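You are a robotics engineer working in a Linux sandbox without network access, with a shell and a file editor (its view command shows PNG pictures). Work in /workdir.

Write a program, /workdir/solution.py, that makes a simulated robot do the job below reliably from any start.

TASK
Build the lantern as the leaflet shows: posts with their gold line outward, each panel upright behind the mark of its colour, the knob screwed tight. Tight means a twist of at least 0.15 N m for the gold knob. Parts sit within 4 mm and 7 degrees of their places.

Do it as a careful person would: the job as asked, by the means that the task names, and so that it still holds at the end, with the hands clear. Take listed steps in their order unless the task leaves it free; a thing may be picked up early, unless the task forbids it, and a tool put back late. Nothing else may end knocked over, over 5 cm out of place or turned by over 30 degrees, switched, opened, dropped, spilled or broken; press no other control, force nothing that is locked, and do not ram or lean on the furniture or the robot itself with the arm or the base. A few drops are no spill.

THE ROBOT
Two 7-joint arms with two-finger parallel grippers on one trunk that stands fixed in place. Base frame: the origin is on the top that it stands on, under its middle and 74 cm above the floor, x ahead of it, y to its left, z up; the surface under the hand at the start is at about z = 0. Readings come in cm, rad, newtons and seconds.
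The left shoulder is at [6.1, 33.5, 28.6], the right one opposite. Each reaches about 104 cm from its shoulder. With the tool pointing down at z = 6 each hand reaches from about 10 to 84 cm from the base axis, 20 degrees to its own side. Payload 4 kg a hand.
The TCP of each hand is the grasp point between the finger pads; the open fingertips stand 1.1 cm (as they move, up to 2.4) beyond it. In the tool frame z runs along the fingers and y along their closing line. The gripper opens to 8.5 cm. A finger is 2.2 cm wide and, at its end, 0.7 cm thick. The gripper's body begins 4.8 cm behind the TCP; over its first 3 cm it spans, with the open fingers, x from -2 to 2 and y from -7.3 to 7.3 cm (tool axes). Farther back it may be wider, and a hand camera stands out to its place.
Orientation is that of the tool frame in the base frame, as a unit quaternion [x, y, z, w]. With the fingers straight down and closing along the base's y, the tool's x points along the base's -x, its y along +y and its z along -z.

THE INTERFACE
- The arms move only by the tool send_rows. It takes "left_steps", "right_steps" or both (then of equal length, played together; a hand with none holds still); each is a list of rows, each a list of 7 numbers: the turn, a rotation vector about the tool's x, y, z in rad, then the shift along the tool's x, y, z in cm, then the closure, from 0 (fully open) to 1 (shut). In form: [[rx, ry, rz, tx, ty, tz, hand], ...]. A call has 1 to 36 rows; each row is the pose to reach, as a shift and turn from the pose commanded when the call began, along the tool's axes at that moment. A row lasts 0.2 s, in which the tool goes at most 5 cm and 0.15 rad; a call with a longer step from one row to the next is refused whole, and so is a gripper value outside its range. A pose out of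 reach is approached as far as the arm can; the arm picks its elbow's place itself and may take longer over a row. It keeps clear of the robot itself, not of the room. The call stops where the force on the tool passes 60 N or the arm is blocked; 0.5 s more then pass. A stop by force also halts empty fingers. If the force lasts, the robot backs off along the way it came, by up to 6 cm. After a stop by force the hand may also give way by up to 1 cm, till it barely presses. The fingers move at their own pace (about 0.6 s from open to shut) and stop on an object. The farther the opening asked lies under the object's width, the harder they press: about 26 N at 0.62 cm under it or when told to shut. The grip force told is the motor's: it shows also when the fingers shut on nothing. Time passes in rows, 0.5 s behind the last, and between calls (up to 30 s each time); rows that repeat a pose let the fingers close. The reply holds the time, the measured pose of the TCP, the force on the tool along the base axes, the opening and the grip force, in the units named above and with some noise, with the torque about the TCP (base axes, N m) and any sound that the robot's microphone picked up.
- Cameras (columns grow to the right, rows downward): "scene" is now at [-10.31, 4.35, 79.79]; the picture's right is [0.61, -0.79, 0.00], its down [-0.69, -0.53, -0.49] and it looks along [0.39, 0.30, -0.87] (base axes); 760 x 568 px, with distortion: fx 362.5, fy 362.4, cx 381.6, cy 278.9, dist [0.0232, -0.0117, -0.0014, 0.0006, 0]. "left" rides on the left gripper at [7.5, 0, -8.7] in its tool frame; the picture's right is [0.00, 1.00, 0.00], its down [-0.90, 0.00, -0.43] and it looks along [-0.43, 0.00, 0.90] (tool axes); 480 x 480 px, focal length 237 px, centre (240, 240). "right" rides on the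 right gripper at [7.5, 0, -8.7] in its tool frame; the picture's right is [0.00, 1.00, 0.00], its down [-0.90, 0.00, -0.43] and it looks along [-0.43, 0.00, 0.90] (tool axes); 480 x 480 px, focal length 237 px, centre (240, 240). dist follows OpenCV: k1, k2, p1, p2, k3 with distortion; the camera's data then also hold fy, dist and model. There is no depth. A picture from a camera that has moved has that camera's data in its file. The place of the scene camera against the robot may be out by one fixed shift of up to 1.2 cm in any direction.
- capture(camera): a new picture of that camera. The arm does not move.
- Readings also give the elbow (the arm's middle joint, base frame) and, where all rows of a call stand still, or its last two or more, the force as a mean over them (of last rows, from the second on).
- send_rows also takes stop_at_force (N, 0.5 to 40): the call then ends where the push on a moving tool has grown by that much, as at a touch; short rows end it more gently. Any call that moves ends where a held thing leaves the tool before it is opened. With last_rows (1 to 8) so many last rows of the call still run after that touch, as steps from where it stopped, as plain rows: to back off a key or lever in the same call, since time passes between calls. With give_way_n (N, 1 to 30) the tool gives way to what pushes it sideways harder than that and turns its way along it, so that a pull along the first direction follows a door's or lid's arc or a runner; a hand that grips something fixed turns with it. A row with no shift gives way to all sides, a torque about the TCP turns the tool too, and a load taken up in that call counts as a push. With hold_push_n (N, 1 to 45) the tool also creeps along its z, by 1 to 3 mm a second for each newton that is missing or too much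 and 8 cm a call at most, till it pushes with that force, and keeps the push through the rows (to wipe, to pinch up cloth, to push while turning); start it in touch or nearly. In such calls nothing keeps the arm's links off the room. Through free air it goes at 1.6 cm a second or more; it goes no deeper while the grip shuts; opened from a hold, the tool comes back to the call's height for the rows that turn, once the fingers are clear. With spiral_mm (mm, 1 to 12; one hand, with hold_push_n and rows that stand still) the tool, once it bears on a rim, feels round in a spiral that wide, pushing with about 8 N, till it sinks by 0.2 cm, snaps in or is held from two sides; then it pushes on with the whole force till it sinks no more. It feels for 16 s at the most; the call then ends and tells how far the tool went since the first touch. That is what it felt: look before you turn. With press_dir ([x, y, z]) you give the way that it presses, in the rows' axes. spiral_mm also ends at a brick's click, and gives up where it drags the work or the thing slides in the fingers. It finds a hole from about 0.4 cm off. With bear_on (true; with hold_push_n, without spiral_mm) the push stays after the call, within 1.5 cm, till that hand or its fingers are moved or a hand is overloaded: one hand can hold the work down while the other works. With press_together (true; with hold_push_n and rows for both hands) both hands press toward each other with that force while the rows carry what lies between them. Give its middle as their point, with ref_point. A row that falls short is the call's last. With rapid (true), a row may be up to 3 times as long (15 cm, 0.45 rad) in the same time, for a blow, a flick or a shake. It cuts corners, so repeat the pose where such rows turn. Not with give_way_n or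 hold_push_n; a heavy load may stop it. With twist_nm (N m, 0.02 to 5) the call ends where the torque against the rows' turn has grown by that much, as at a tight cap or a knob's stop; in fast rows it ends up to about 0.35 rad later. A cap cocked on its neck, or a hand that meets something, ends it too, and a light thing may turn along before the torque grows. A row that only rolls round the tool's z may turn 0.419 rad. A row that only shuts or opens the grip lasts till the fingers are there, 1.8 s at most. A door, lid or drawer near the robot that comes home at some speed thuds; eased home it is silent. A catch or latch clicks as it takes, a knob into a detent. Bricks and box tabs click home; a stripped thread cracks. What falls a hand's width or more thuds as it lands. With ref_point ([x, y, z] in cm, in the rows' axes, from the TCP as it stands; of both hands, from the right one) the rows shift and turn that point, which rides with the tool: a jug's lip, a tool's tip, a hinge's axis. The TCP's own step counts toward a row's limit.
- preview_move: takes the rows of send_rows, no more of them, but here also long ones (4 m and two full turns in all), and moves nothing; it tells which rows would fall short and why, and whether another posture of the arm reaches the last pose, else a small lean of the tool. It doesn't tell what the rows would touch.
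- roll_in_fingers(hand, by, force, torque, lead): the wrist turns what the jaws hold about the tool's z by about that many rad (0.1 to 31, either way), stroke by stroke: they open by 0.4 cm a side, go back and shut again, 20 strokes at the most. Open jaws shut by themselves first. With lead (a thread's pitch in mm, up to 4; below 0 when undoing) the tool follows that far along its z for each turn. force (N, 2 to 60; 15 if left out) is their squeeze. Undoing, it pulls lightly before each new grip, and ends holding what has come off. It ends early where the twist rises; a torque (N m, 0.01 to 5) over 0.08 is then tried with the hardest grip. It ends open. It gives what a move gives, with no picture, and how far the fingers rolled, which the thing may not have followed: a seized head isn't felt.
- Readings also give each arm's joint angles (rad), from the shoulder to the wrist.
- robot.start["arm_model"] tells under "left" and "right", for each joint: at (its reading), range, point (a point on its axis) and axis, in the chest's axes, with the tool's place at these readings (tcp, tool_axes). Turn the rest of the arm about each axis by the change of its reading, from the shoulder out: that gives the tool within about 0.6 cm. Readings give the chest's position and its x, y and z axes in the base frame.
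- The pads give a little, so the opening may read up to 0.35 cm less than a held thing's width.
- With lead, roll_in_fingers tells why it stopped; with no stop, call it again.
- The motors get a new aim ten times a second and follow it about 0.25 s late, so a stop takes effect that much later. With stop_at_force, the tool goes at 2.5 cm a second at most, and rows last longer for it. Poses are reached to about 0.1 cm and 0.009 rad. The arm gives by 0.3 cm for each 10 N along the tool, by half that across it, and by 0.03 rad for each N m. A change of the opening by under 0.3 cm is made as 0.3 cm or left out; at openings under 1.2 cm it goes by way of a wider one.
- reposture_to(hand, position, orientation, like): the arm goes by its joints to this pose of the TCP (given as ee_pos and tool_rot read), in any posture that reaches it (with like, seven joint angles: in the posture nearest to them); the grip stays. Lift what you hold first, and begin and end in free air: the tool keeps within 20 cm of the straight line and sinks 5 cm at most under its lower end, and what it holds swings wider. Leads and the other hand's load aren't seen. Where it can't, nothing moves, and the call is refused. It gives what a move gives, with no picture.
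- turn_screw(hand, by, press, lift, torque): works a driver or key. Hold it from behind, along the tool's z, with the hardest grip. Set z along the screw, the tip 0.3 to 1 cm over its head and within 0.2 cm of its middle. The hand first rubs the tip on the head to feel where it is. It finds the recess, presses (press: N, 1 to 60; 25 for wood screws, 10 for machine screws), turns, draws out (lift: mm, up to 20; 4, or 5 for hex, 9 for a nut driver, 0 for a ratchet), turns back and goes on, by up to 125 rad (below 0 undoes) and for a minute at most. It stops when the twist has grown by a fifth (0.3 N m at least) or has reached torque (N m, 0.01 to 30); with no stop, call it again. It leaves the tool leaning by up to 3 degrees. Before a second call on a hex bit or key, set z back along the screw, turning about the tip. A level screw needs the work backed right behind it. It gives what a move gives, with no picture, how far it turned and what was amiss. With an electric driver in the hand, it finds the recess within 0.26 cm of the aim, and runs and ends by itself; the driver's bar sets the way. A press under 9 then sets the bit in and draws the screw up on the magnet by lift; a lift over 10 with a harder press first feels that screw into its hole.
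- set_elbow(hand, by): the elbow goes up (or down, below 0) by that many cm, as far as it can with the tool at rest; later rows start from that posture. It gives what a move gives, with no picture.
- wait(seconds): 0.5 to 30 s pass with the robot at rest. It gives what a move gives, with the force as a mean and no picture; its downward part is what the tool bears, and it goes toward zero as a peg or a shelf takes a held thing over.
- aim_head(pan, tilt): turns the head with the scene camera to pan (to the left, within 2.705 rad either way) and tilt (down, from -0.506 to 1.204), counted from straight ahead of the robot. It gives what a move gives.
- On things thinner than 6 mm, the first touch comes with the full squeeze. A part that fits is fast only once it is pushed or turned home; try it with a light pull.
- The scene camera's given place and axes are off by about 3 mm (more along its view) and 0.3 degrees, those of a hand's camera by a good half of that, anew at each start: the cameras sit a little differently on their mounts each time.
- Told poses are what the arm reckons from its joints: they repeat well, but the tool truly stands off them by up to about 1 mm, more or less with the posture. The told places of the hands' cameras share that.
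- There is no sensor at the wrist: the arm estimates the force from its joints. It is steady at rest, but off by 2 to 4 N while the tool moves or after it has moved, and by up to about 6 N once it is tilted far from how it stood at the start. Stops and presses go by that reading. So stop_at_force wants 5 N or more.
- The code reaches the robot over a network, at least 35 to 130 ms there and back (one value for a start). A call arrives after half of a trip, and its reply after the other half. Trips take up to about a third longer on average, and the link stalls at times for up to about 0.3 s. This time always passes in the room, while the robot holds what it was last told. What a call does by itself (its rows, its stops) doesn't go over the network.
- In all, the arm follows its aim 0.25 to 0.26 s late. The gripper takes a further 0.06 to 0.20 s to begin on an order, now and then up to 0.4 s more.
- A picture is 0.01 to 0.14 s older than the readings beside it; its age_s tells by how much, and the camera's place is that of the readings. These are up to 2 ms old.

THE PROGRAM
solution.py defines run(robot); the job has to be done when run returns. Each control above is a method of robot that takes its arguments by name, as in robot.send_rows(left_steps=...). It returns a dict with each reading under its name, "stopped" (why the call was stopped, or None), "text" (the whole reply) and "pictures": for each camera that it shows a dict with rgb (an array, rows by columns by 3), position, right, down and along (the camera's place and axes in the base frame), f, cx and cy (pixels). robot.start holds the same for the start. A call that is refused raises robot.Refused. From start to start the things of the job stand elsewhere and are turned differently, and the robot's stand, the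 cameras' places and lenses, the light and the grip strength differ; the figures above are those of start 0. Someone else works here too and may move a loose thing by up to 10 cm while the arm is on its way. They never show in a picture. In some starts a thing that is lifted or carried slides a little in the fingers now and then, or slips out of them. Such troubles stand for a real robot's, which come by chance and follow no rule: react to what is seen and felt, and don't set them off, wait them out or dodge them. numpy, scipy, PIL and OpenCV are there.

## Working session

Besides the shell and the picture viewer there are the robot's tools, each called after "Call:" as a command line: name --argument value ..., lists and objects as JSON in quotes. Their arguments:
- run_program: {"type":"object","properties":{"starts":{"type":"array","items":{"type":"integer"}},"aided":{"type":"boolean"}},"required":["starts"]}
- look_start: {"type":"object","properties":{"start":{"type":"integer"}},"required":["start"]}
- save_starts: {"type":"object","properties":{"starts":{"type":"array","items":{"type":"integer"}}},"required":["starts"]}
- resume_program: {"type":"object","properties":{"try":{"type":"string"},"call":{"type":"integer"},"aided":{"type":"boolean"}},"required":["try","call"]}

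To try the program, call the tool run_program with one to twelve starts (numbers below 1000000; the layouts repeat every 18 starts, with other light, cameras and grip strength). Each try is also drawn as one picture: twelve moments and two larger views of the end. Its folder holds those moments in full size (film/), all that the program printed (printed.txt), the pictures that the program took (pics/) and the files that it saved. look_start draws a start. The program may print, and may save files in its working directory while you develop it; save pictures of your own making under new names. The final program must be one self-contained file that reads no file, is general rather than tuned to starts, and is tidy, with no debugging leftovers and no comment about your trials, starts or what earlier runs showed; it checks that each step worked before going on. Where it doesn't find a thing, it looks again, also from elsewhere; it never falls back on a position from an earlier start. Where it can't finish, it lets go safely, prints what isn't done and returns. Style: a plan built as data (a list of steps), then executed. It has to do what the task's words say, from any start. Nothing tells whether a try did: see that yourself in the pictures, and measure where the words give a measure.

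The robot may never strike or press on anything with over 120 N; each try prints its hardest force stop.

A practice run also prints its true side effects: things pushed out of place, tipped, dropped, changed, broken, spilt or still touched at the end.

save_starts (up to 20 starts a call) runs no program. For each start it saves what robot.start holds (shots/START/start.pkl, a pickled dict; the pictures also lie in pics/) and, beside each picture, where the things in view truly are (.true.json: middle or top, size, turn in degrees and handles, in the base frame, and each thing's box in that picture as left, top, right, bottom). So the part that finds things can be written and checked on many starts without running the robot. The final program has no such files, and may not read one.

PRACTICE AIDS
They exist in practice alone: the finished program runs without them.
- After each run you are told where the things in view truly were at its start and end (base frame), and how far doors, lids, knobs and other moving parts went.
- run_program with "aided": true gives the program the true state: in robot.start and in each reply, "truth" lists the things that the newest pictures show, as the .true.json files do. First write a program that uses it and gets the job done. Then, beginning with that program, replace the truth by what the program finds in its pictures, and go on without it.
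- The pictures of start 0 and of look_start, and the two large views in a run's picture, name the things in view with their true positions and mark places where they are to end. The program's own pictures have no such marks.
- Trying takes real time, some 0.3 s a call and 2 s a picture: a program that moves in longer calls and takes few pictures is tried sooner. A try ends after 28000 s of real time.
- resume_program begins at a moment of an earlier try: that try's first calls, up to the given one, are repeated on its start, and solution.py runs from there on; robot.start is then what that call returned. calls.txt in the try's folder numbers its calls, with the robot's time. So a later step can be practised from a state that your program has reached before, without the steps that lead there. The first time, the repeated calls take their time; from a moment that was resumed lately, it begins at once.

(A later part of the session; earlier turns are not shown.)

View /workdir/dev/m1.png

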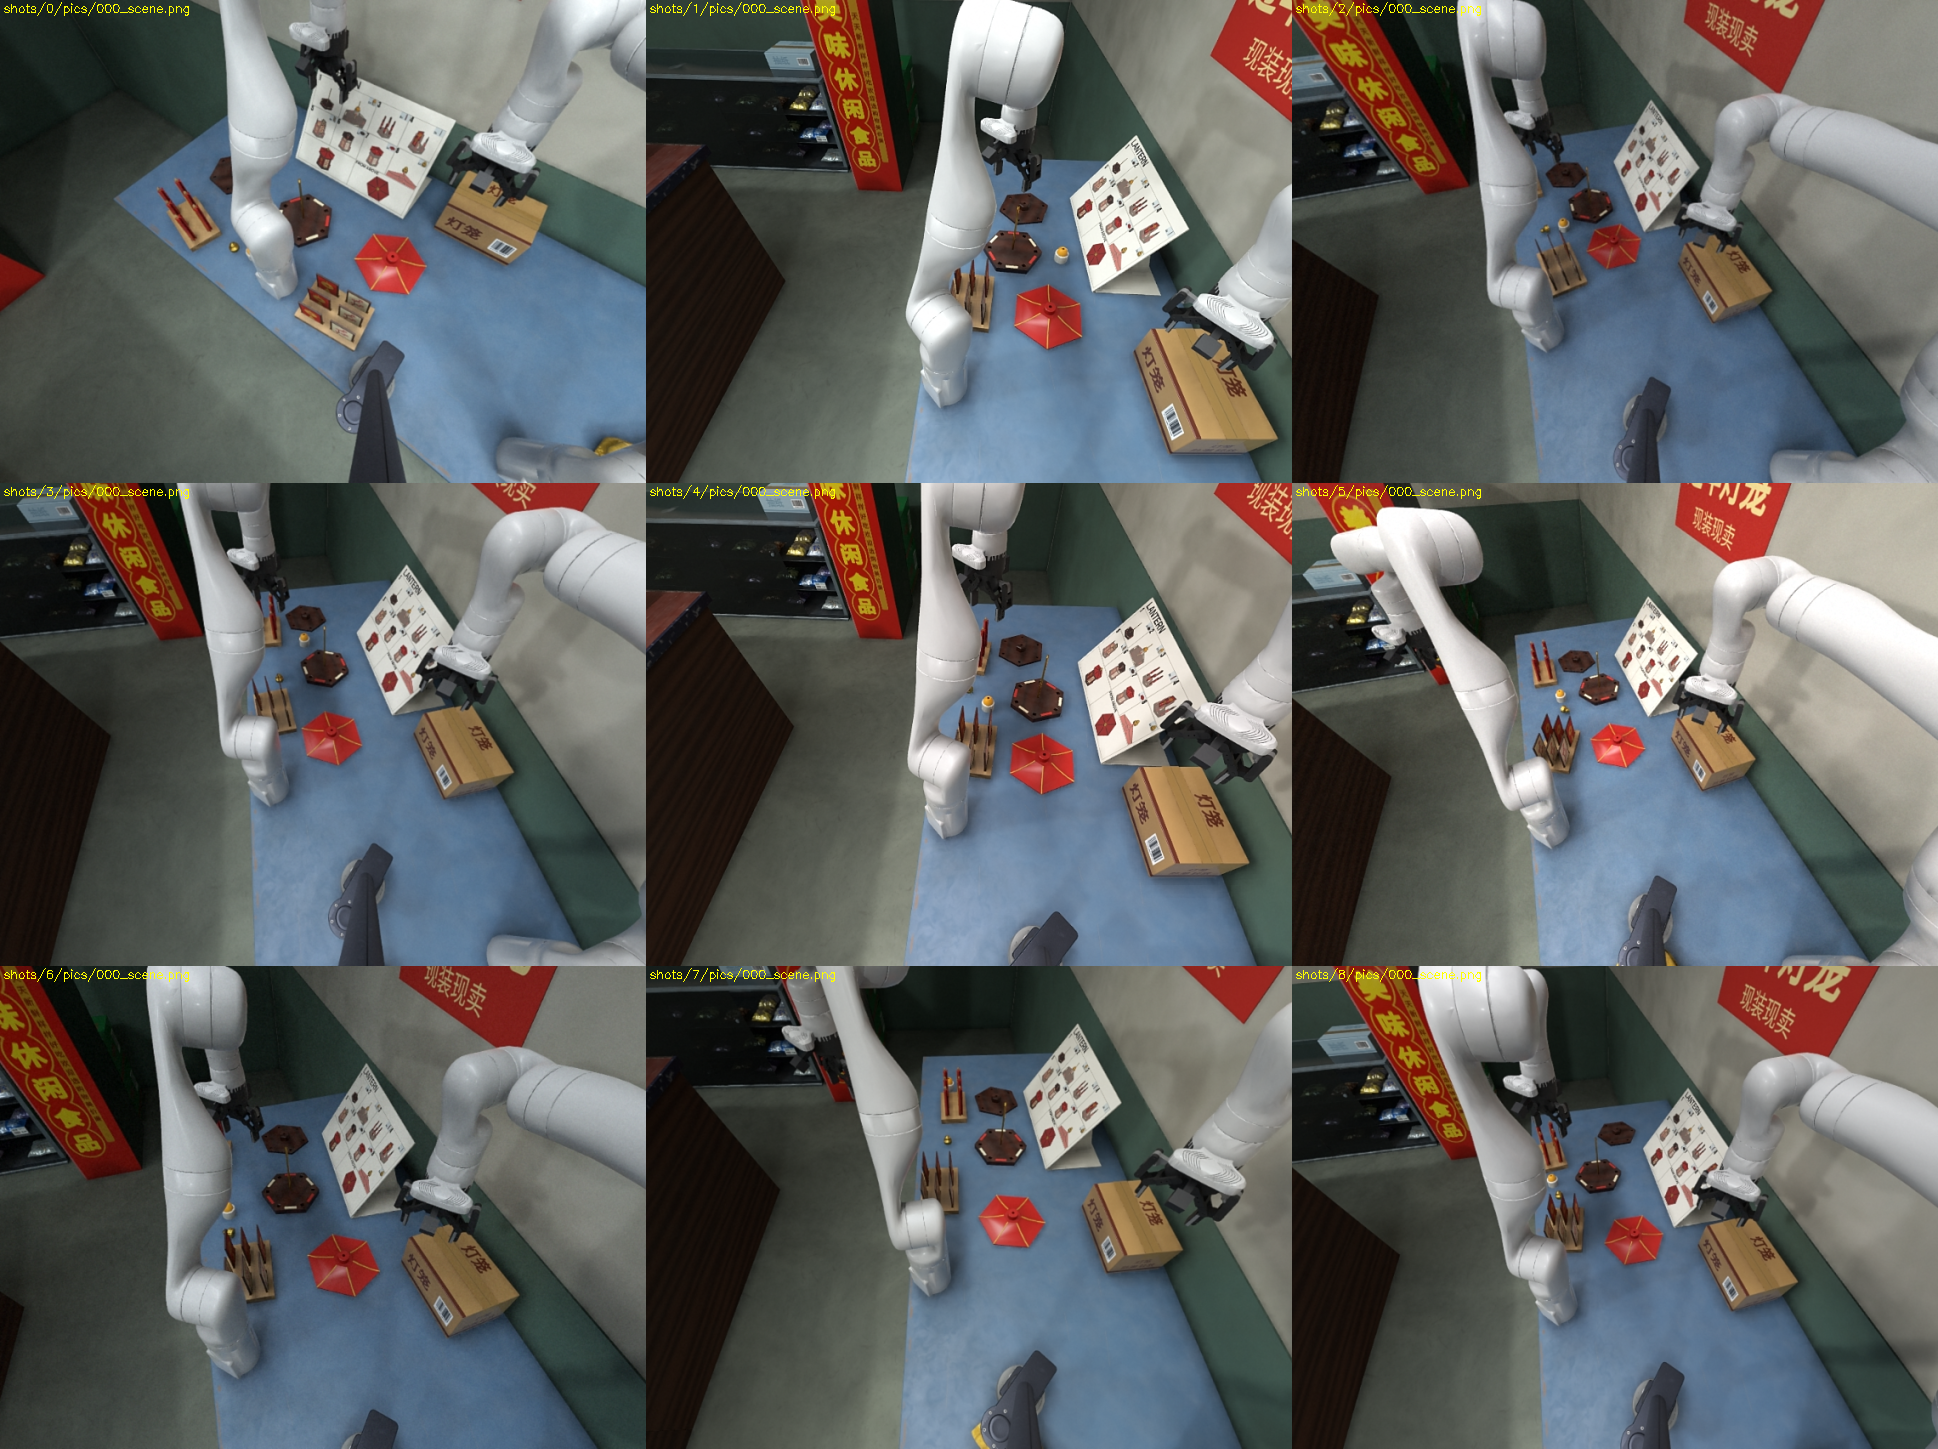

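View /workdir/dev/m2.png

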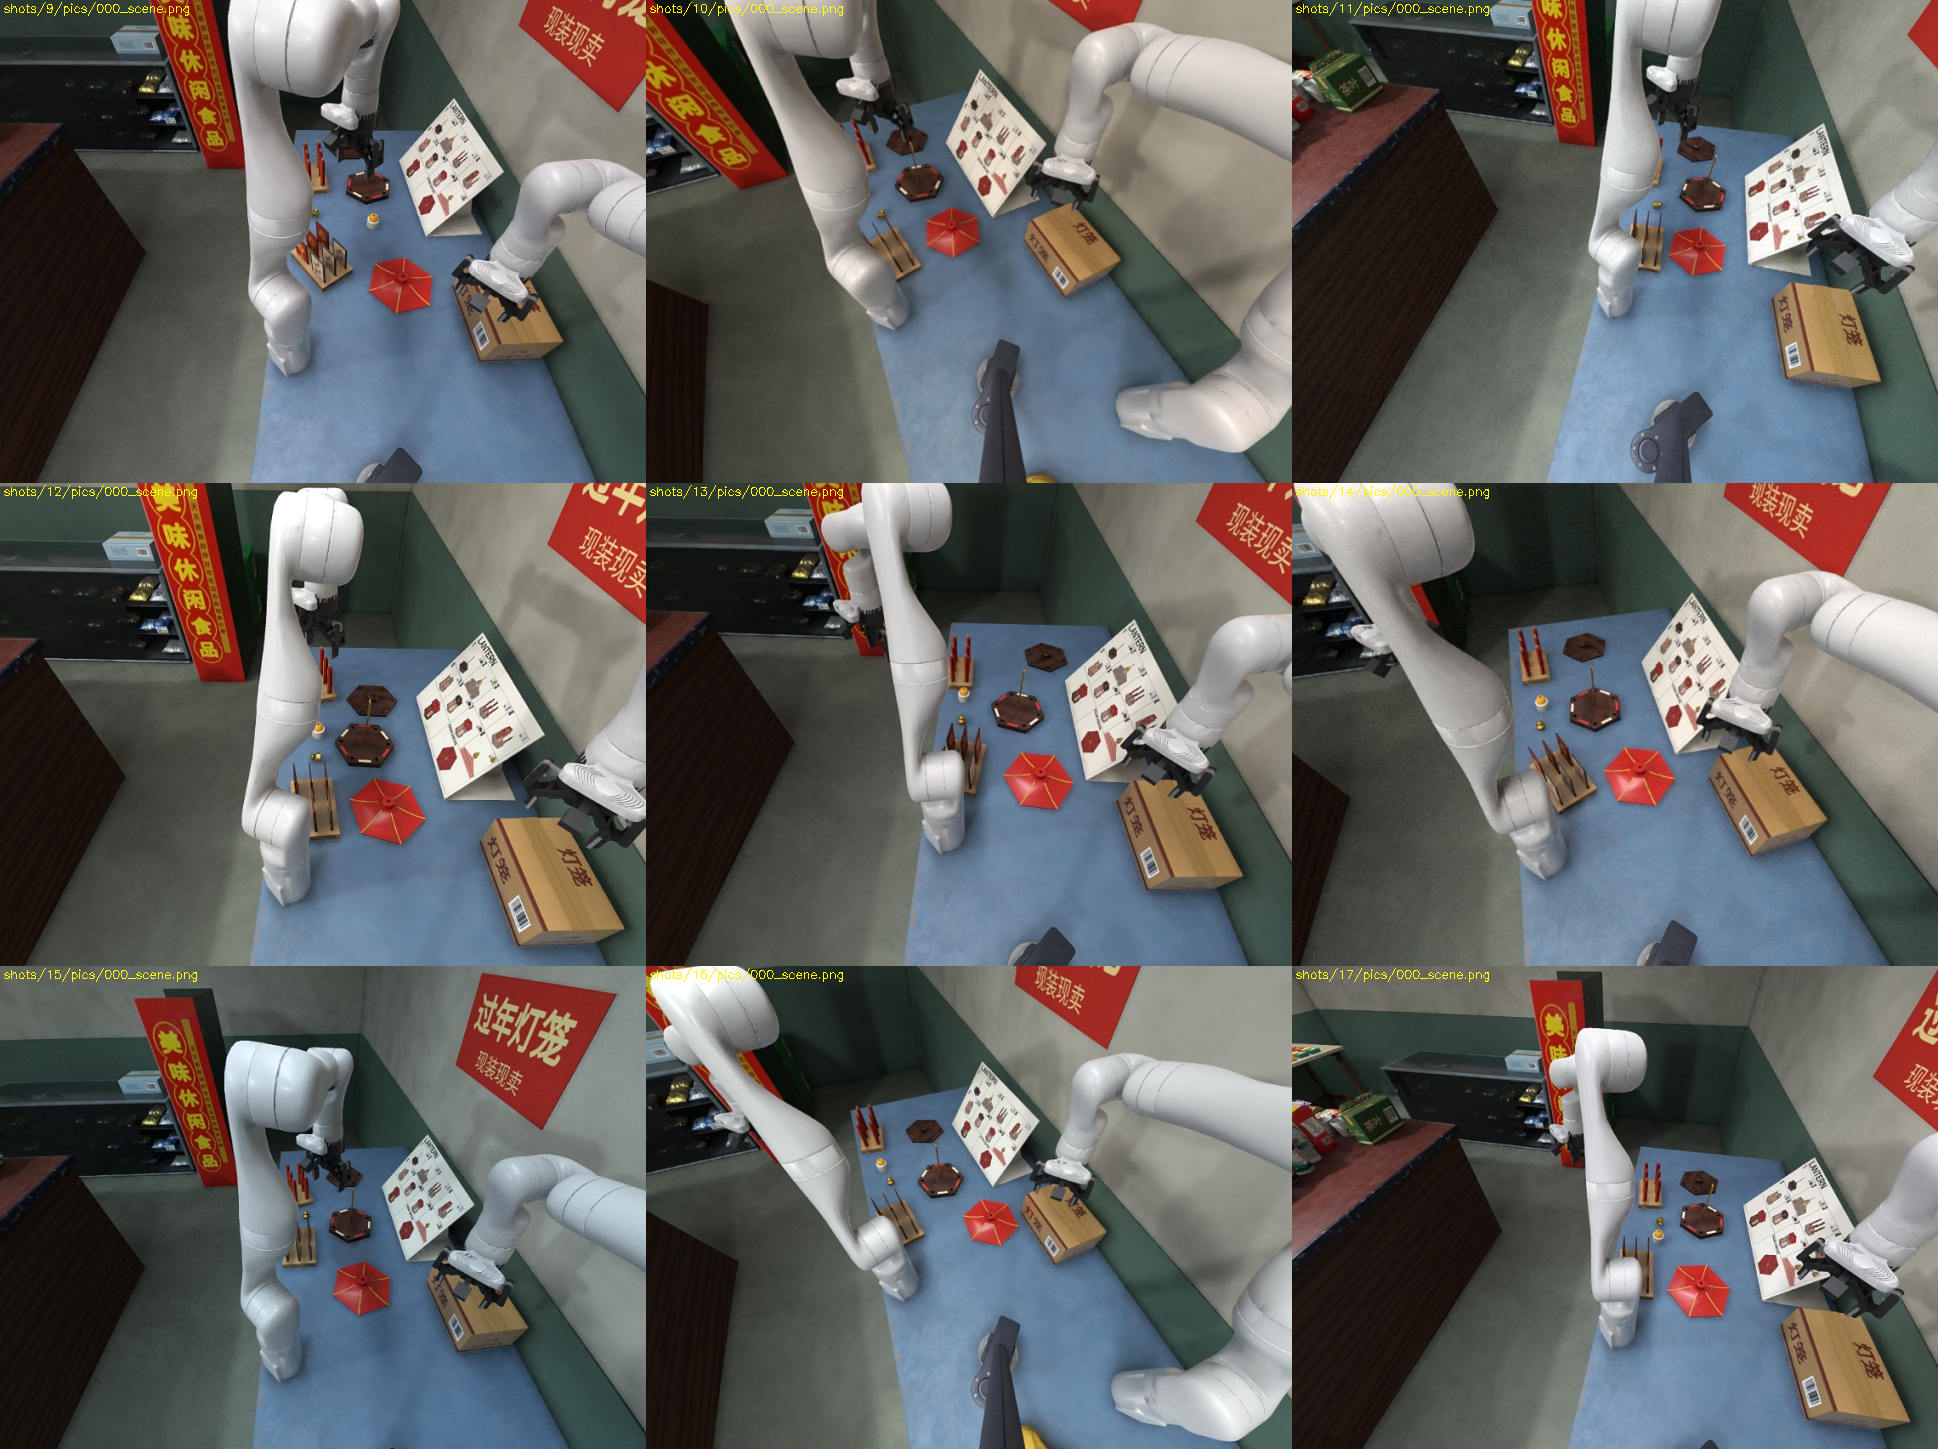

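```bash
cd /workdir; cat > dev/base.py <<'E'
import numpy as np, cv2, pickle
from scipy.spatial.transform import Rotation as Rot
np.set_printoptions(precision=3, suppress=True, linewidth=160)

def down(yaw, lean=0.0):
    """Tool frame pointing down, camera looking toward heading yaw."""
    R = np.array([[-1., 0, 0], [0, 1, 0], [0, 0, -1]])
    return Rot.from_euler('z', yaw).as_matrix() @ Rot.from_euler('y', -lean).as_matrix() @ R

class Arm:
    def __init__(s, robot, side='left'):
        s.robot, s.side = robot, side
        s.r = robot.start
        s.sync(); s.grip = 0.0; s.shots = []
    def sync(s):
        s.p = np.array(s.r[s.side + '_ee_pos'], float); s.R = Rot.from_quat(s.r[s.side + '_tool_rot']).as_matrix()
    def send(s, poses, **kw):
        rows = [list(Rot.from_matrix(s.R.T @ R).as_rotvec()) + list(s.R.T @ (p - s.p)) + [g] for p, R, g in poses]
        rows = [[float(v) for v in r] for r in rows]
        s.r = s.robot.send_rows(**{s.side + '_steps': rows}, **kw)
        s.p, s.R, s.grip = poses[-1]
        if s.r['stopped']:
            print('STOP', s.r['text']); s.sync()
        return s.r
    def go(s, p=None, R=None, g=None, step=3.0, turn=0.14, hold=1, **kw):
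        p = s.p if p is None else np.array(p, float); R = s.R if R is None else R; g = s.grip if g is None else g
        rv = Rot.from_matrix(s.R.T @ R).as_rotvec()
        n = int(max(1, np.ceil(np.linalg.norm(p - s.p) / step), np.ceil(np.linalg.norm(rv) / turn)))
        poses = [(s.p + (p - s.p) * k / n, s.R @ Rot.from_rotvec(rv * k / n).as_matrix(), g) for k in range(1, n + 1)]
        poses += [poses[-1]] * hold
        for i in range(0, len(poses), 20):
            s.send(poses[i:i + 20], **kw)
            if s.r['stopped']: break
        return s.r
    def shot(s, cam=None):
        r = s.robot.capture(camera=cam or s.side)
        s.shots.append(r)
        return r
    def camera_to(s, target, dist, yaw, lean=0.0, off=0.2, **kw):
        R = down(yaw, lean)
        d = R @ np.array([-0.43 + off * 0.9, 0, 0.9 + off * 0.43]); d /= np.linalg.norm(d)
        p = np.array(target) - d * dist - R @ np.array([7.5, 0, -8.7])
        print('cam to', p)
        return s.go(p, R, **kw)
E
cat dev/base.py > solution.py; cat >> solution.py <<'E'

def run(robot):
    a = Arm(robot)
    print(robot.start.keys())
    r = a.go(a.p + [0, 0, 5]); print(r['text']); print(r.keys(), r['pictures'].keys())
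    for tgt, d, lean in [((47, 38, 14), 32, 0.45), ((50, 46, 18), 19, 0.35), ((50, 30, 18), 19, 0.35), ((45, 46, 10), 20, 0.2), ((45, 30, 10), 20, 0.2)]:
        a.camera_to(tgt, d, 0.0, lean, off=0.25)
        r = a.shot()
    print(r['text']); print(r.keys())
    a.go(a.p + [0, 0, 15], down(0))
    a.go([32, 40, 32], down(0)); a.shot()
    a.go([32, 65, 25], down(0)); a.shot()
    a.go([30, 70, 10], down(0)); a.shot()
    a.go([30, 70, 28], down(0))
    a.go([10, 66, 28], down(0)); a.shot()
    a.go([10, 66, 19], down(0)); a.shot()
    print(a.r['text'])
    pickle.dump(a.shots, open('shots.pkl', 'wb'))
E
```

```text
(no output)
```

Call:
run_program --starts '[0]' --aided true

```text
start 0: the program ran to its end; ended at 26 s after 23 calls; force stops 0; side effects: none; picture: runs/003_start0/film.png
truly, at the start (base frame, cm): lantern foot middle [24.7, 40.3, 9.9], turned 29.0 degrees; lantern lamp middle [7.3, 44.2, 2.4], turned -159.0 degrees; lantern post middle [2.8, 71.4, 7.6], turned 165.0 degrees; red lantern panel middle [2.8, 19.5, 6.0], turned -82.0 degrees; lantern post middle [1.4, 66.1, 7.6], turned 165.0 degrees; cream lantern panel middle [3.9, 11.2, 6.0], turned -82.0 degrees; lantern post middle [0.0, 60.8, 7.6], turned 165.0 degrees; red lantern panel middle [6.8, 20.0, 6.0], turned -82.0 degrees; lantern post middle [7.7, 70.2, 7.6], turned 165.0 degrees; cream lantern panel middle [7.9, 11.7, 6.0], turned -82.0 degrees; lantern post middle [6.3, 64.8, 7.6], turned 165.0 degrees; red lantern panel middle [10.7, 20.6, 6.0], turned -82.0 degrees; lantern post middle [4.9, 59.5, 7.6], turned 165.0 degrees; cream lantern panel middle [11.9, 12.2, 6.0], turned -82.0 degrees; lantern crown middle [25.6, 69.9, 1.4], turned 143.0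 degrees; lantern roof middle [28.6, 12.2, 2.3], turned 1.0 degrees
truly, at the end (base frame, cm): lantern foot middle [24.7, 40.3, 9.9], turned 29.0 degrees; lantern lamp middle [7.3, 44.2, 2.4], turned -159.0 degrees; lantern post middle [2.8, 71.4, 7.6], turned 165.0 degrees; red lantern panel middle [2.8, 19.5, 6.0], turned -82.0 degrees; lantern post middle [1.4, 66.1, 7.6], turned 165.0 degrees; cream lantern panel middle [3.9, 11.2, 6.0], turned -82.0 degrees; lantern post middle [0.0, 60.8, 7.6], turned 165.0 degrees; red lantern panel middle [6.8, 20.0, 6.0], turned -82.0 degrees; lantern post middle [7.7, 70.2, 7.6], turned 165.0 degrees; cream lantern panel middle [7.9, 11.7, 6.0], turned -82.0 degrees; lantern post middle [6.3, 64.8, 7.6], turned 165.0 degrees; red lantern panel middle [10.7, 20.6, 6.0], turned -82.0 degrees; lantern post middle [4.9, 59.5, 7.6], turned 165.0 degrees; cream lantern panel middle [11.9, 12.2, 6.0], turned -82.0 degrees; lantern crown middle [25.6, 69.9, 1.4], turned 143.0 degrees; lantern roof middle [28.6, 12.2, 2.3], turned 1.0 degrees
ght_ft_torque', 'right_gripper_width', 'right_finger_force', 'right_joint angles', 'right_elbow', 'chest position', 'chest axes', 'head pan, tilt', 'truth', 'pictures', 'arm_model'])
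time_s: 1.2
left_ee_pos: [43.1, 45.51, 36.25]
left_tool_rot: [0.0, 1.0, 0.0, 0.0]
left_wrist_force: [-1.0, -0.3, 0.0]
left_ft_torque: [0.09, -0.2, -0.03]
left_gripper_width: 8.52
left_finger_force: 0.1
left_joint angles: [0.276, 0.215, 0.773, 1.491, -0.15, 1.497, -2.644]
left_elbow: [15.2, 31.1, 69.59]
right_ee_pos: [37.43, 4.2, 30.67]
right_tool_rot: [0.0, 1.0, 0.001, 0.0]
right_wrist_force: [-0.5, -0.4, 0.6]
right_ft_torque: [0.11, -0.1, 0.01]
right_gripper_width: 8.52
right_finger_force: 0.0
right_joint angles: [0.915, 0.431, 0.077, 1.306, -0.033, 1.405, 2.302]
right_elbow: [17.21, -19.39, 66.81]
left joints allow a turn about the tool's z of: [5.934, -1.222]
chest position: [-0.0, -0.01, 28.59]
chest axes: [[1.0, 0.0, 0.0], [0.0, 1.0, 0.0], [0.0, 0.0, 1.0]]
head pan, tilt: [0.653, 1.061]
dict_keys(['stopped', 'text', 'time_s', 'left_ee_pos', 'left_tool_rot', 'left_wrist_force', 'left_ft_torque', 'left_gripper_width', 'left_finger_force', 'left_joint angles', 'left_elbow', 'right_ee_pos', 'right_tool_rot', 'right_wrist_force', 'right_ft_torque', 'right_gripper_width', 'right_finger_force', 'right_joint angles', 'right_elbow', "left joints allow a turn about the tool's z of", 'chest position', 'chest axes', 'head pan, tilt', 'truth', 'pictures']) dict_keys([])
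cam to [38.153 38.    34.889]
cam to [50.086 46.    28.59 ]
cam to [50.086 30.    28.59 ]
cam to [46.277 46.    21.379]
cam to [46.277 30.    21.379]
taken
dict_keys(['stopped', 'text', 'taken', 'truth', 'pictures'])
time_s: 26.1
left_ee_pos: [9.95, 66.01, 18.98]
left_tool_rot: [0.001, 1.0, -0.001, -0.001]
left_wrist_force: [-0.6, 0.9, 0.3]
left_ft_torque: [-0.14, 0.01, 0.16]
left_gripper_width: 8.52
left_finger_force: 0.1
left_joint angles: [-0.597, 0.323, 1.089, 2.065, -0.349, 0.955, -1.269]
left_elbow: [17.0, 41.51, 68.32]
right_ee_pos: [37.43, 4.2, 30.68]
right_tool_rot: [0.0, 1.0, 0.001, 0.0]
right_wrist_force: [-0.5, -0.2, -0.2]
right_ft_torque: [0.09, -0.14, -0.02]
right_gripper_width: 8.52
right_finger_force: 0.1
right_joint angles: [0.915, 0.431, 0.077, 1.306, -0.033, 1.405, 2.302]
right_elbow: [17.21, -19.39, 66.81]
left joints allow a turn about the tool's z of: [4.712, -2.793]
chest position: [-0.0, -0.01, 28.59]
chest axes: [[1.0, 0.0, 0.0], [0.0, 1.0, 0.0], [0.0, 0.0, 1.0]]
head pan, tilt: [0.653, 1.061]
```

```bash
cd /workdir; ls runs/003_start0 runs/003_start0/pics; cat runs/003_start0/calls.txt | head -30; python3 - <<'E'
import cv2,glob
fs=sorted(glob.glob('runs/003_start0/pics/*left.png'))
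print(fs)
import numpy as np
ims=[cv2.resize(cv2.rotate(cv2.imread(f),cv2.ROTATE_180),None,fx=2,fy=2,interpolation=cv2.INTER_CUBIC) for f in fs]
k=len(ims)-10
ims=ims[k:]
cv2.imwrite('dev/a.png',np.vstack([np.hstack([ims[1][200:],ims[2][200:]]),np.hstack([ims[3][200:],ims[4][200:]])]))
cv2.imwrite('dev/b.png',np.vstack([np.hstack([ims[5][200:],ims[7][200:]]),np.hstack([ims[8][200:],ims[9][200:]])]))
E
```

```text
runs/003_start0:
calls.txt
film
film.png
pics
printed.txt
shots.pkl
solution.py

runs/003_start0/pics:
000_left.json
000_left.png
000_right.json
000_right.png
000_scene.json
000_scene.png
003_left.json
003_left.png
005_left.json
005_left.png
008_left.json
008_left.png
010_left.json
010_left.png
013_left.json
013_left.png
016_left.json
016_left.png
019_left.json
019_left.png
021_left.json
021_left.png
025_left.json
025_left.png
027_left.json
027_left.png
1 1.2 s send_rows
2 2.8 s send_rows
3 2.9 s capture
4 5.0 s send_rows
5 5.1 s capture
6 7.3 s send_rows
7 7.4 s capture
8 9.4 s send_rows
9 9.5 s capture
10 11.5 s send_rows
11 11.6 s capture
12 13.5 s send_rows
13 15.5 s send_rows
14 15.6 s capture
15 18.2 s send_rows
16 18.3 s capture
17 20.3 s send_rows
18 20.4 s capture
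19 22.4 s send_rows
20 24.6 s send_rows
21 24.7 s capture
22 26.1 s send_rows
23 26.2 s capture
['runs/003_start0/pics/000_left.png', 'runs/003_start0/pics/003_left.png', 'runs/003_start0/pics/005_left.png', 'runs/003_start0/pics/008_left.png', 'runs/003_start0/pics/010_left.png', 'runs/003_start0/pics/013_left.png', 'runs/003_start0/pics/016_left.png', 'runs/003_start0/pics/019_left.png', 'runs/003_start0/pics/021_left.png', 'runs/003_start0/pics/025_left.png', 'runs/003_start0/pics/027_left.png']
```

View /workdir/dev/a.png

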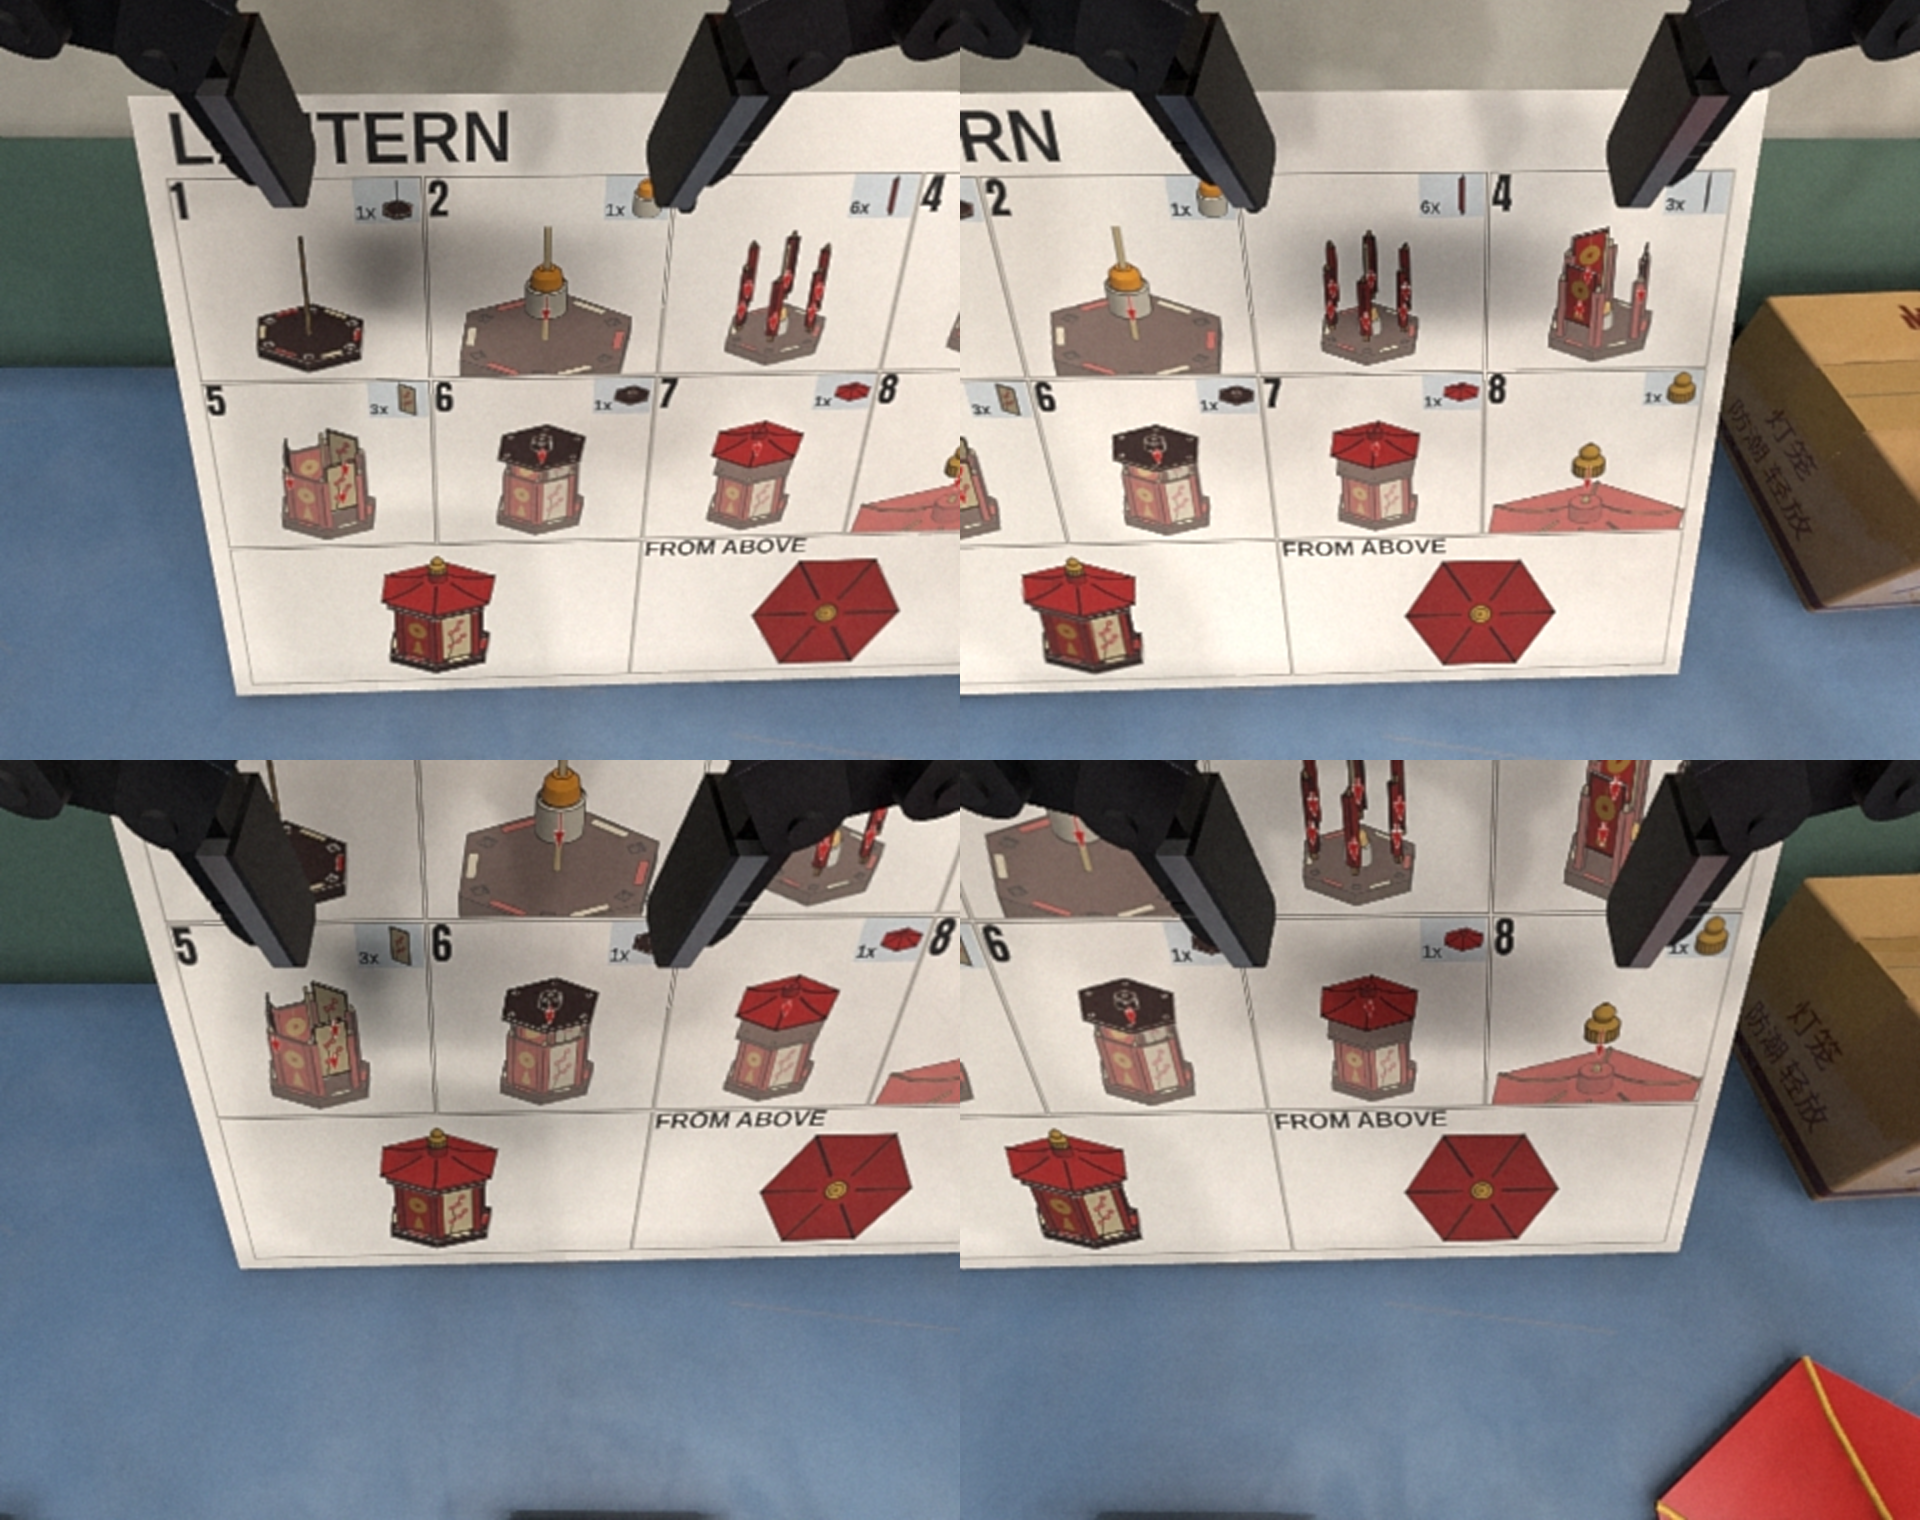

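View /workdir/dev/b.png

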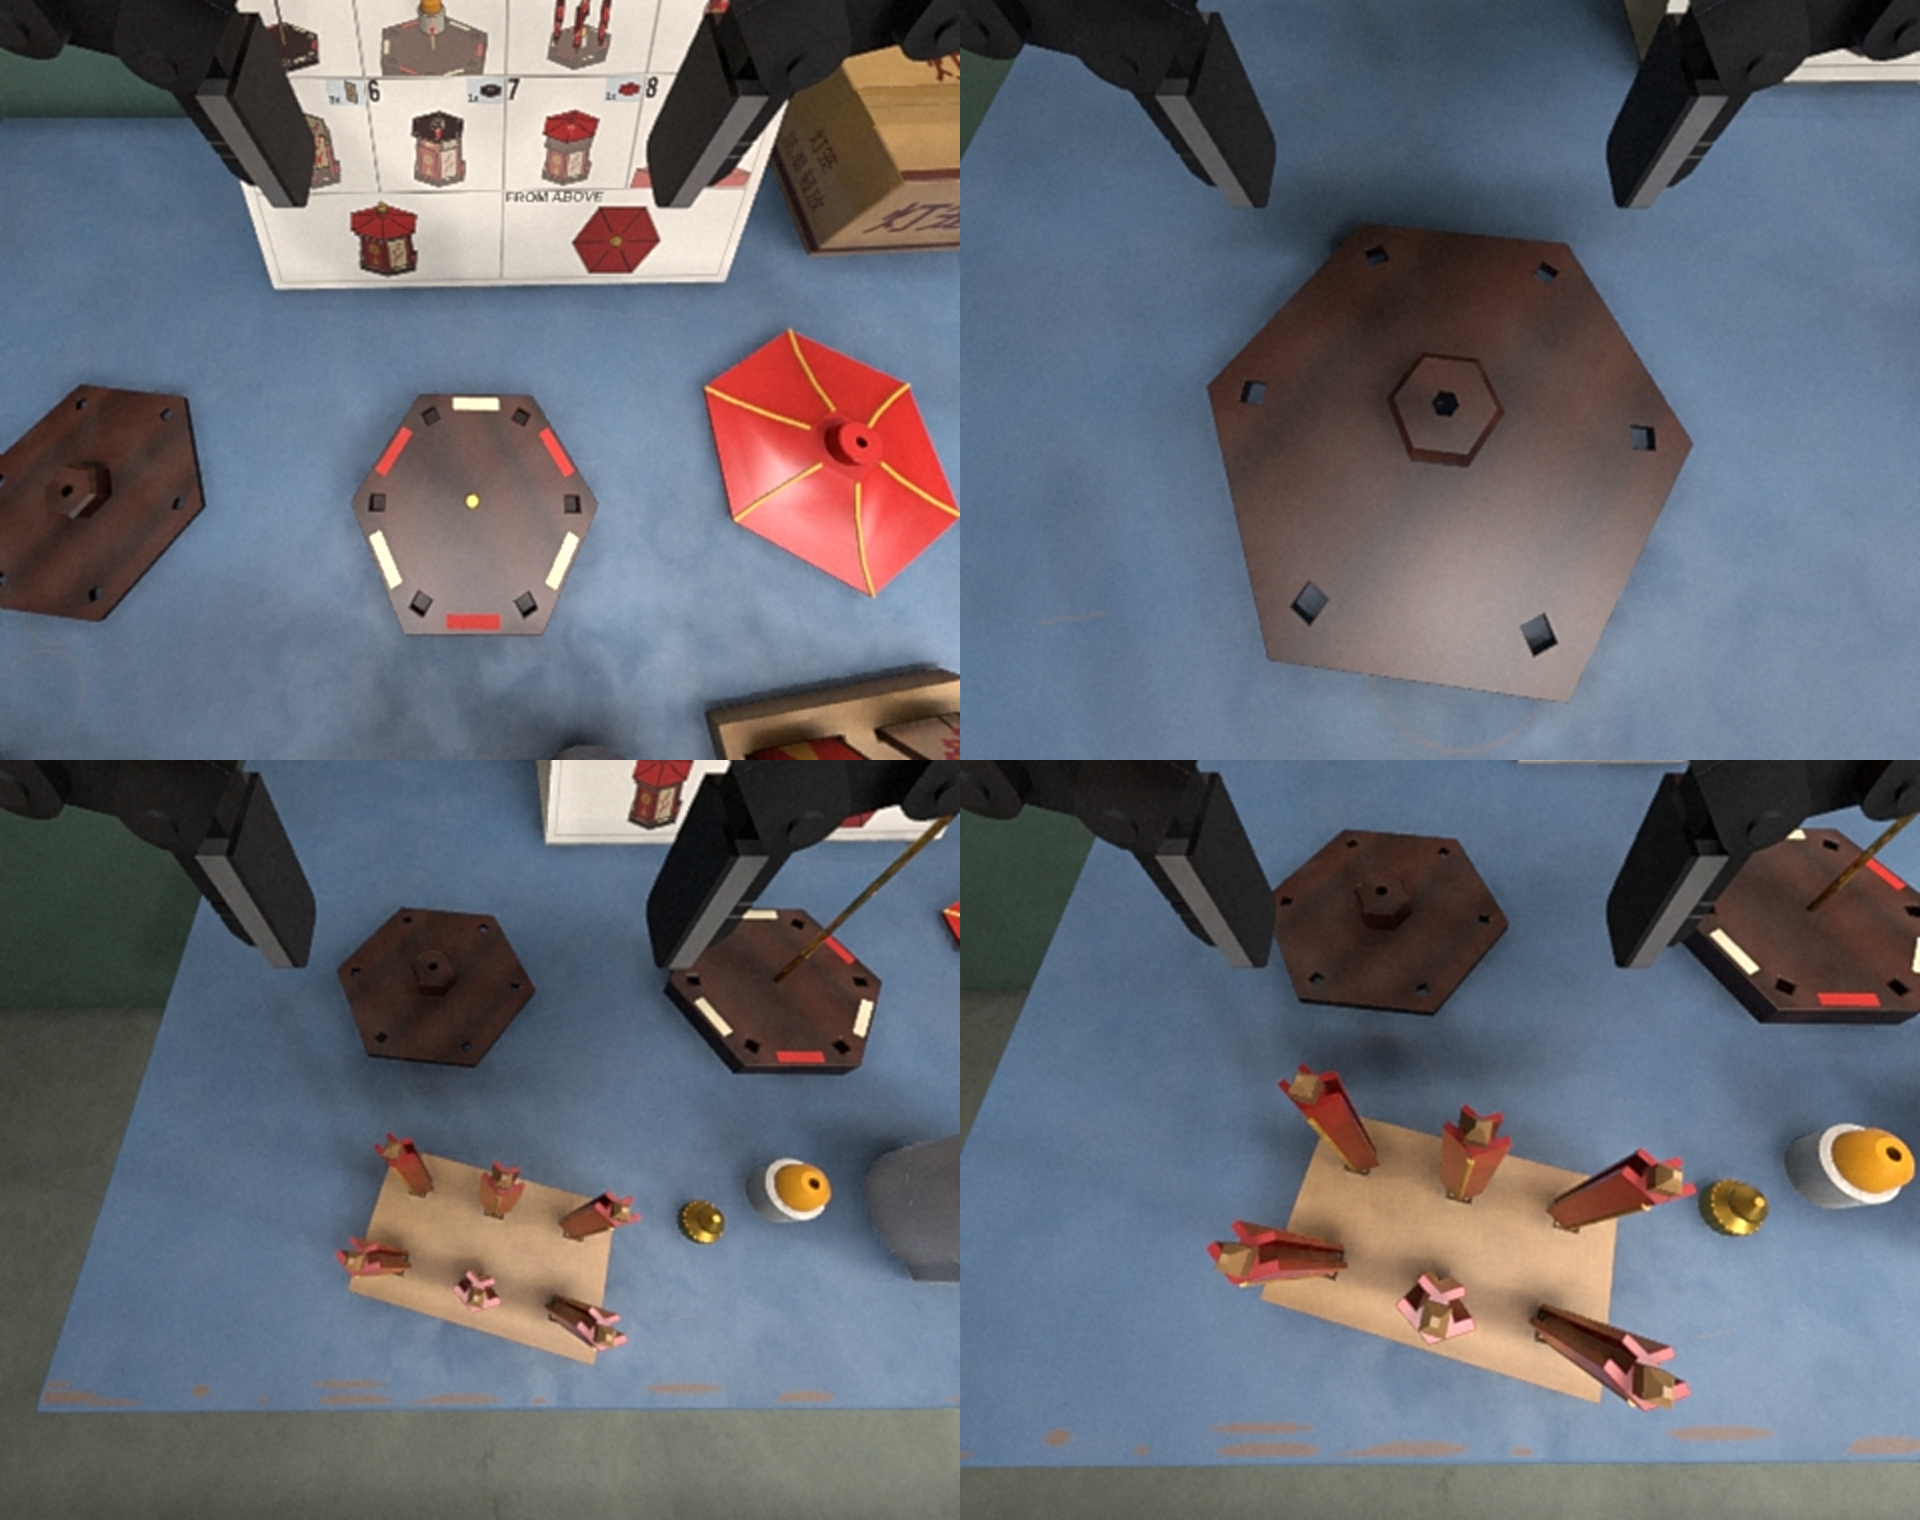

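```bash
cd /workdir; python3 - <<'E'
s=open('dev/base.py').read()
s+='''
    def fly(s, p, yaw, lean=0.0, g=None, **kw):
        """Move with unwrapped yaw."""
        y0, l0 = getattr(s, 'yaw', 0.0), getattr(s, 'lean', 0.0)
        p = np.array(p, float); g = s.grip if g is None else g
        n = int(max(1, np.ceil(np.linalg.norm(p - s.p) / 4), np.ceil((abs(yaw - y0) + abs(lean - l0)) / 0.14)))
        poses = [(s.p + (p - s.p) * k / n, down(y0 + (yaw - y0) * k / n, l0 + (lean - l0) * k / n), g) for k in range(1, n + 1)]
        poses += [poses[-1]]
        for i in range(0, len(poses), 18):
            s.send(poses[i:i + 18], **kw)
            if s.r['stopped']: break
        s.yaw, s.lean = yaw, lean
        print('at', s.r[s.side + '_ee_pos'], s.p - s.r[s.side + '_ee_pos'], s.r[s.side + '_joint angles'])
    def view(s, target, dist, yaw, lean=0.0, off=0.3):
        R = down(yaw, lean)
        d = R @ np.array([-0.43 + off * 0.9, 0, 0.9 + off * 0.43]); d /= np.linalg.norm(d)
        p = np.array(target) - d * dist - R @ np.array([7.5, 0, -8.7])
        s.fly(p, yaw, lean)
        s.shot()
'''
open('dev/base.py','w').write(s)
E
cat dev/base.py > solution.py; cat >> solution.py <<'E'

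def run(robot):
    a = Arm(robot)
    F = np.array([24.7, 40.3, 2])
    for yaw in (0, -1.0, -2.0, -3.0, -4.0, -5.0):
        a.view(F, 31, yaw, 0, off=0.3)
    a.fly([20, 55, 30], -4.0)
    for yaw in (-4.0, -3.0, -2.0, -1.0, 0):
        a.view([3.85, 65.5, 13], 14, yaw, 0, off=0.3)
    a.view([1.4, 66.1, 8], 19, -0.26, 0.8, off=0.2)
    a.fly(a.p + [0, 0, 10], -0.26, 0.8)
    a.fly([10, 52, 25], 0.0, 0.0)
    a.fly([10, 52, 9], 0.0, 0.0); a.shot()
    a.fly([10, 52, 30], 0.0, 0.0)
    a.fly([30, 30, 30], -1.0, 0.0)
    a.view([28.6, 12.2, 3], 20, -1.0, 0, off=0.3)
    a.view([28.6, 12.2, 3], 20, -2.5, 0, off=0.3)
    a.view([28.6, 12.2, 3], 20, -3.5, 0, off=0.3)
    a.fly(a.p + [0, 0, 12], -3.0, 0.0)
    a.view([12, 15, 8], 24, -3.0, 0, off=0.1)
    pickle.dump(a.shots, open('shots.pkl', 'wb'))
E
```

```text
(no output)
```

Call:
run_program --starts '[0]' --aided true

```text
start 0: the program ran to its end; ended at 57 s after 40 calls; force stops 0; side effects: none; picture: runs/004_start0/film.png
truly, at the start (base frame, cm): lantern foot middle [24.7, 40.3, 9.9], turned 29.0 degrees; lantern lamp middle [7.3, 44.2, 2.4], turned -159.0 degrees; lantern post middle [2.8, 71.4, 7.6], turned 165.0 degrees; red lantern panel middle [2.8, 19.5, 6.0], turned -82.0 degrees; lantern post middle [1.4, 66.1, 7.6], turned 165.0 degrees; cream lantern panel middle [3.9, 11.2, 6.0], turned -82.0 degrees; lantern post middle [0.0, 60.8, 7.6], turned 165.0 degrees; red lantern panel middle [6.8, 20.0, 6.0], turned -82.0 degrees; lantern post middle [7.7, 70.2, 7.6], turned 165.0 degrees; cream lantern panel middle [7.9, 11.7, 6.0], turned -82.0 degrees; lantern post middle [6.3, 64.8, 7.6], turned 165.0 degrees; red lantern panel middle [10.7, 20.6, 6.0], turned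 -82.0 degrees; lantern post middle [4.9, 59.5, 7.6], turned 165.0 degrees; cream lantern panel middle [11.9, 12.2, 6.0], turned -82.0 degrees; lantern crown middle [25.6, 69.9, 1.4], turned 143.0 degrees; lantern roof middle [28.6, 12.2, 2.3], turned 1.0 degrees
truly, at the end (base frame, cm): lantern foot middle [24.7, 40.3, 9.9], turned 29.0 degrees; lantern lamp middle [7.3, 44.2, 2.4], turned -159.0 degrees; lantern post middle [2.8, 71.4, 7.6], turned 165.0 degrees; red lantern panel middle [2.8, 19.5, 6.0], turned -82.0 degrees; lantern post middle [1.4, 66.1, 7.6], turned 165.0 degrees; cream lantern panel middle [3.9, 11.2, 6.0], turned -82.0 degrees; lantern post middle [0.0, 60.8, 7.6], turned 165.0 degrees; red lantern panel middle [6.8, 20.0, 6.0], turned -82.0 degrees; lantern post middle [7.7, 70.2, 7.6], turned 165.0 degrees; cream lantern panel middle [7.9, 11.7, 6.0], turned -82.0 degrees; lantern post middle [6.3, 64.8, 7.6], turned 165.0 degrees; red lantern panel middle [10.7, 20.6, 6.0], turned -82.0 degrees; lantern post middle [4.9, 59.5, 7.6], turned 165.0 degrees; cream lantern panel middle [11.9, 12.2, 6.0], turned -82.0 degrees; lantern crown middle [25.6, 69.9, 1.4], turned 143.0 degrees; lantern roof middle [28.6, 12.2, 2.3], turned 1.0 degrees
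at [27.41, 40.35, 23.89] [ 0.027 -0.05   0.042] [0.401, -0.166, 0.639, 2.218, 0.113, 1.059, -2.964]
at [26.13, 37.99, 23.96] [ 0.049  0.007 -0.028] [0.641, -0.253, 0.709, 2.255, 0.185, 1.087, -2.175]
at [23.54, 37.79, 23.95] [ 0.021  0.021 -0.018] [0.916, -0.436, 0.796, 2.306, 0.33, 1.171, -1.445]
at [21.95, 39.97, 23.99] [ 0.04  -0.056 -0.058] [1.218, -0.71, 0.836, 2.32, 0.517, 1.372, -0.77]
at [22.9, 42.37, 23.96] [ 0.011  0.001 -0.028] [1.531, -0.998, 0.796, 2.286, 0.651, 1.662, -0.098]
at [25.44, 42.93, 23.94] [ 0.036 -0.005 -0.008] [1.695, -1.11, 0.799, 2.238, 0.721, 1.787, 0.778]
at [20.0, 55.04, 30.05] [ 0.   -0.04 -0.05] [1.059, -0.934, 0.911, 1.988, 0.703, 1.78, 0.628]
at [0.38, 69.56, 18.12] [-0.026 -0.012  0.014] [0.557, -1.208, 1.243, 1.967, 1.101, 1.714, 1.382]
at [-1.43, 64.75, 18.13] [-0.015 -0.005  0.004] [0.36, -1.018, 1.323, 2.1, 0.974, 1.487, 0.499]
at [1.65, 60.67, 18.09] [-0.026 -0.034  0.044] [0.262, -0.717, 1.422, 2.229, 0.785, 1.178, -0.393]
at [6.73, 61.09, 18.14] [ 0.01  -0.091 -0.006] [0.412, -0.405, 1.688, 2.222, 0.508, 0.939, -1.175]
at [9.24, 65.5, 18.13] [-0.041  0.     0.004] [0.801, -0.333, 2.128, 2.098, 0.363, 0.895, -2.025]
at [-3.44, 67.39, 16.79] [ 0.009 -0.005  0.01 ] [0.274, -1.04, 2.009, 1.637, 0.215, 1.393, -1.168]
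at [-3.41, 67.41, 26.88] [-0.021 -0.025 -0.08 ] [0.248, -0.897, 1.909, 1.527, 0.096, 1.587, -1.22]
at [9.94, 51.98, 24.99] [0.06 0.02 0.01] [-0.609, -0.288, 0.565, 2.253, 0.175, 1.136, -2.065]
at [9.99, 52.04, 10.93] [ 0.01 -0.04 -1.93] [-2.26, 0.305, -1.065, 2.527, 0.546, 0.531, -2.412]
at [10.03, 52.04, 31.92] [-0.03 -0.04 -1.92] [-2.951, 0.588, -2.274, 2.023, 0.435, 1.531, -2.58]
at [30.04, 30.0, 31.89] [-0.04  0.   -1.89] [-2.388, 0.164, -2.541, 1.944, 0.094, 1.333, -2.323]
at [30.76, 13.52, 19.68] [ 0.232 -5.045 -5.617] [-2.044, -0.197, -2.553, 2.063, -0.134, 0.92, -2.578]
at [24.83, 14.62, 19.63] [ 0.223 -5.07  -5.567] [-1.934, -0.065, -2.592, 2.203, -0.042, 0.88, -1.274]
at [24.26, 18.83, 19.66] [ 0.194 -5.077 -5.597] [-1.897, 0.017, -2.47, 2.276, 0.014, 0.876, -0.22]
at [24.18, 18.87, 31.67] [ 0.274 -5.117 -5.607] [-1.936, 0.195, -2.63, 1.979, 0.099, 1.328, -0.862]
at [12.41, 20.21, 27.46] [ 0.224 -5.12  -5.583] [-1.623, 0.398, -2.808, 2.244, 0.136, 1.276, -1.386]
```

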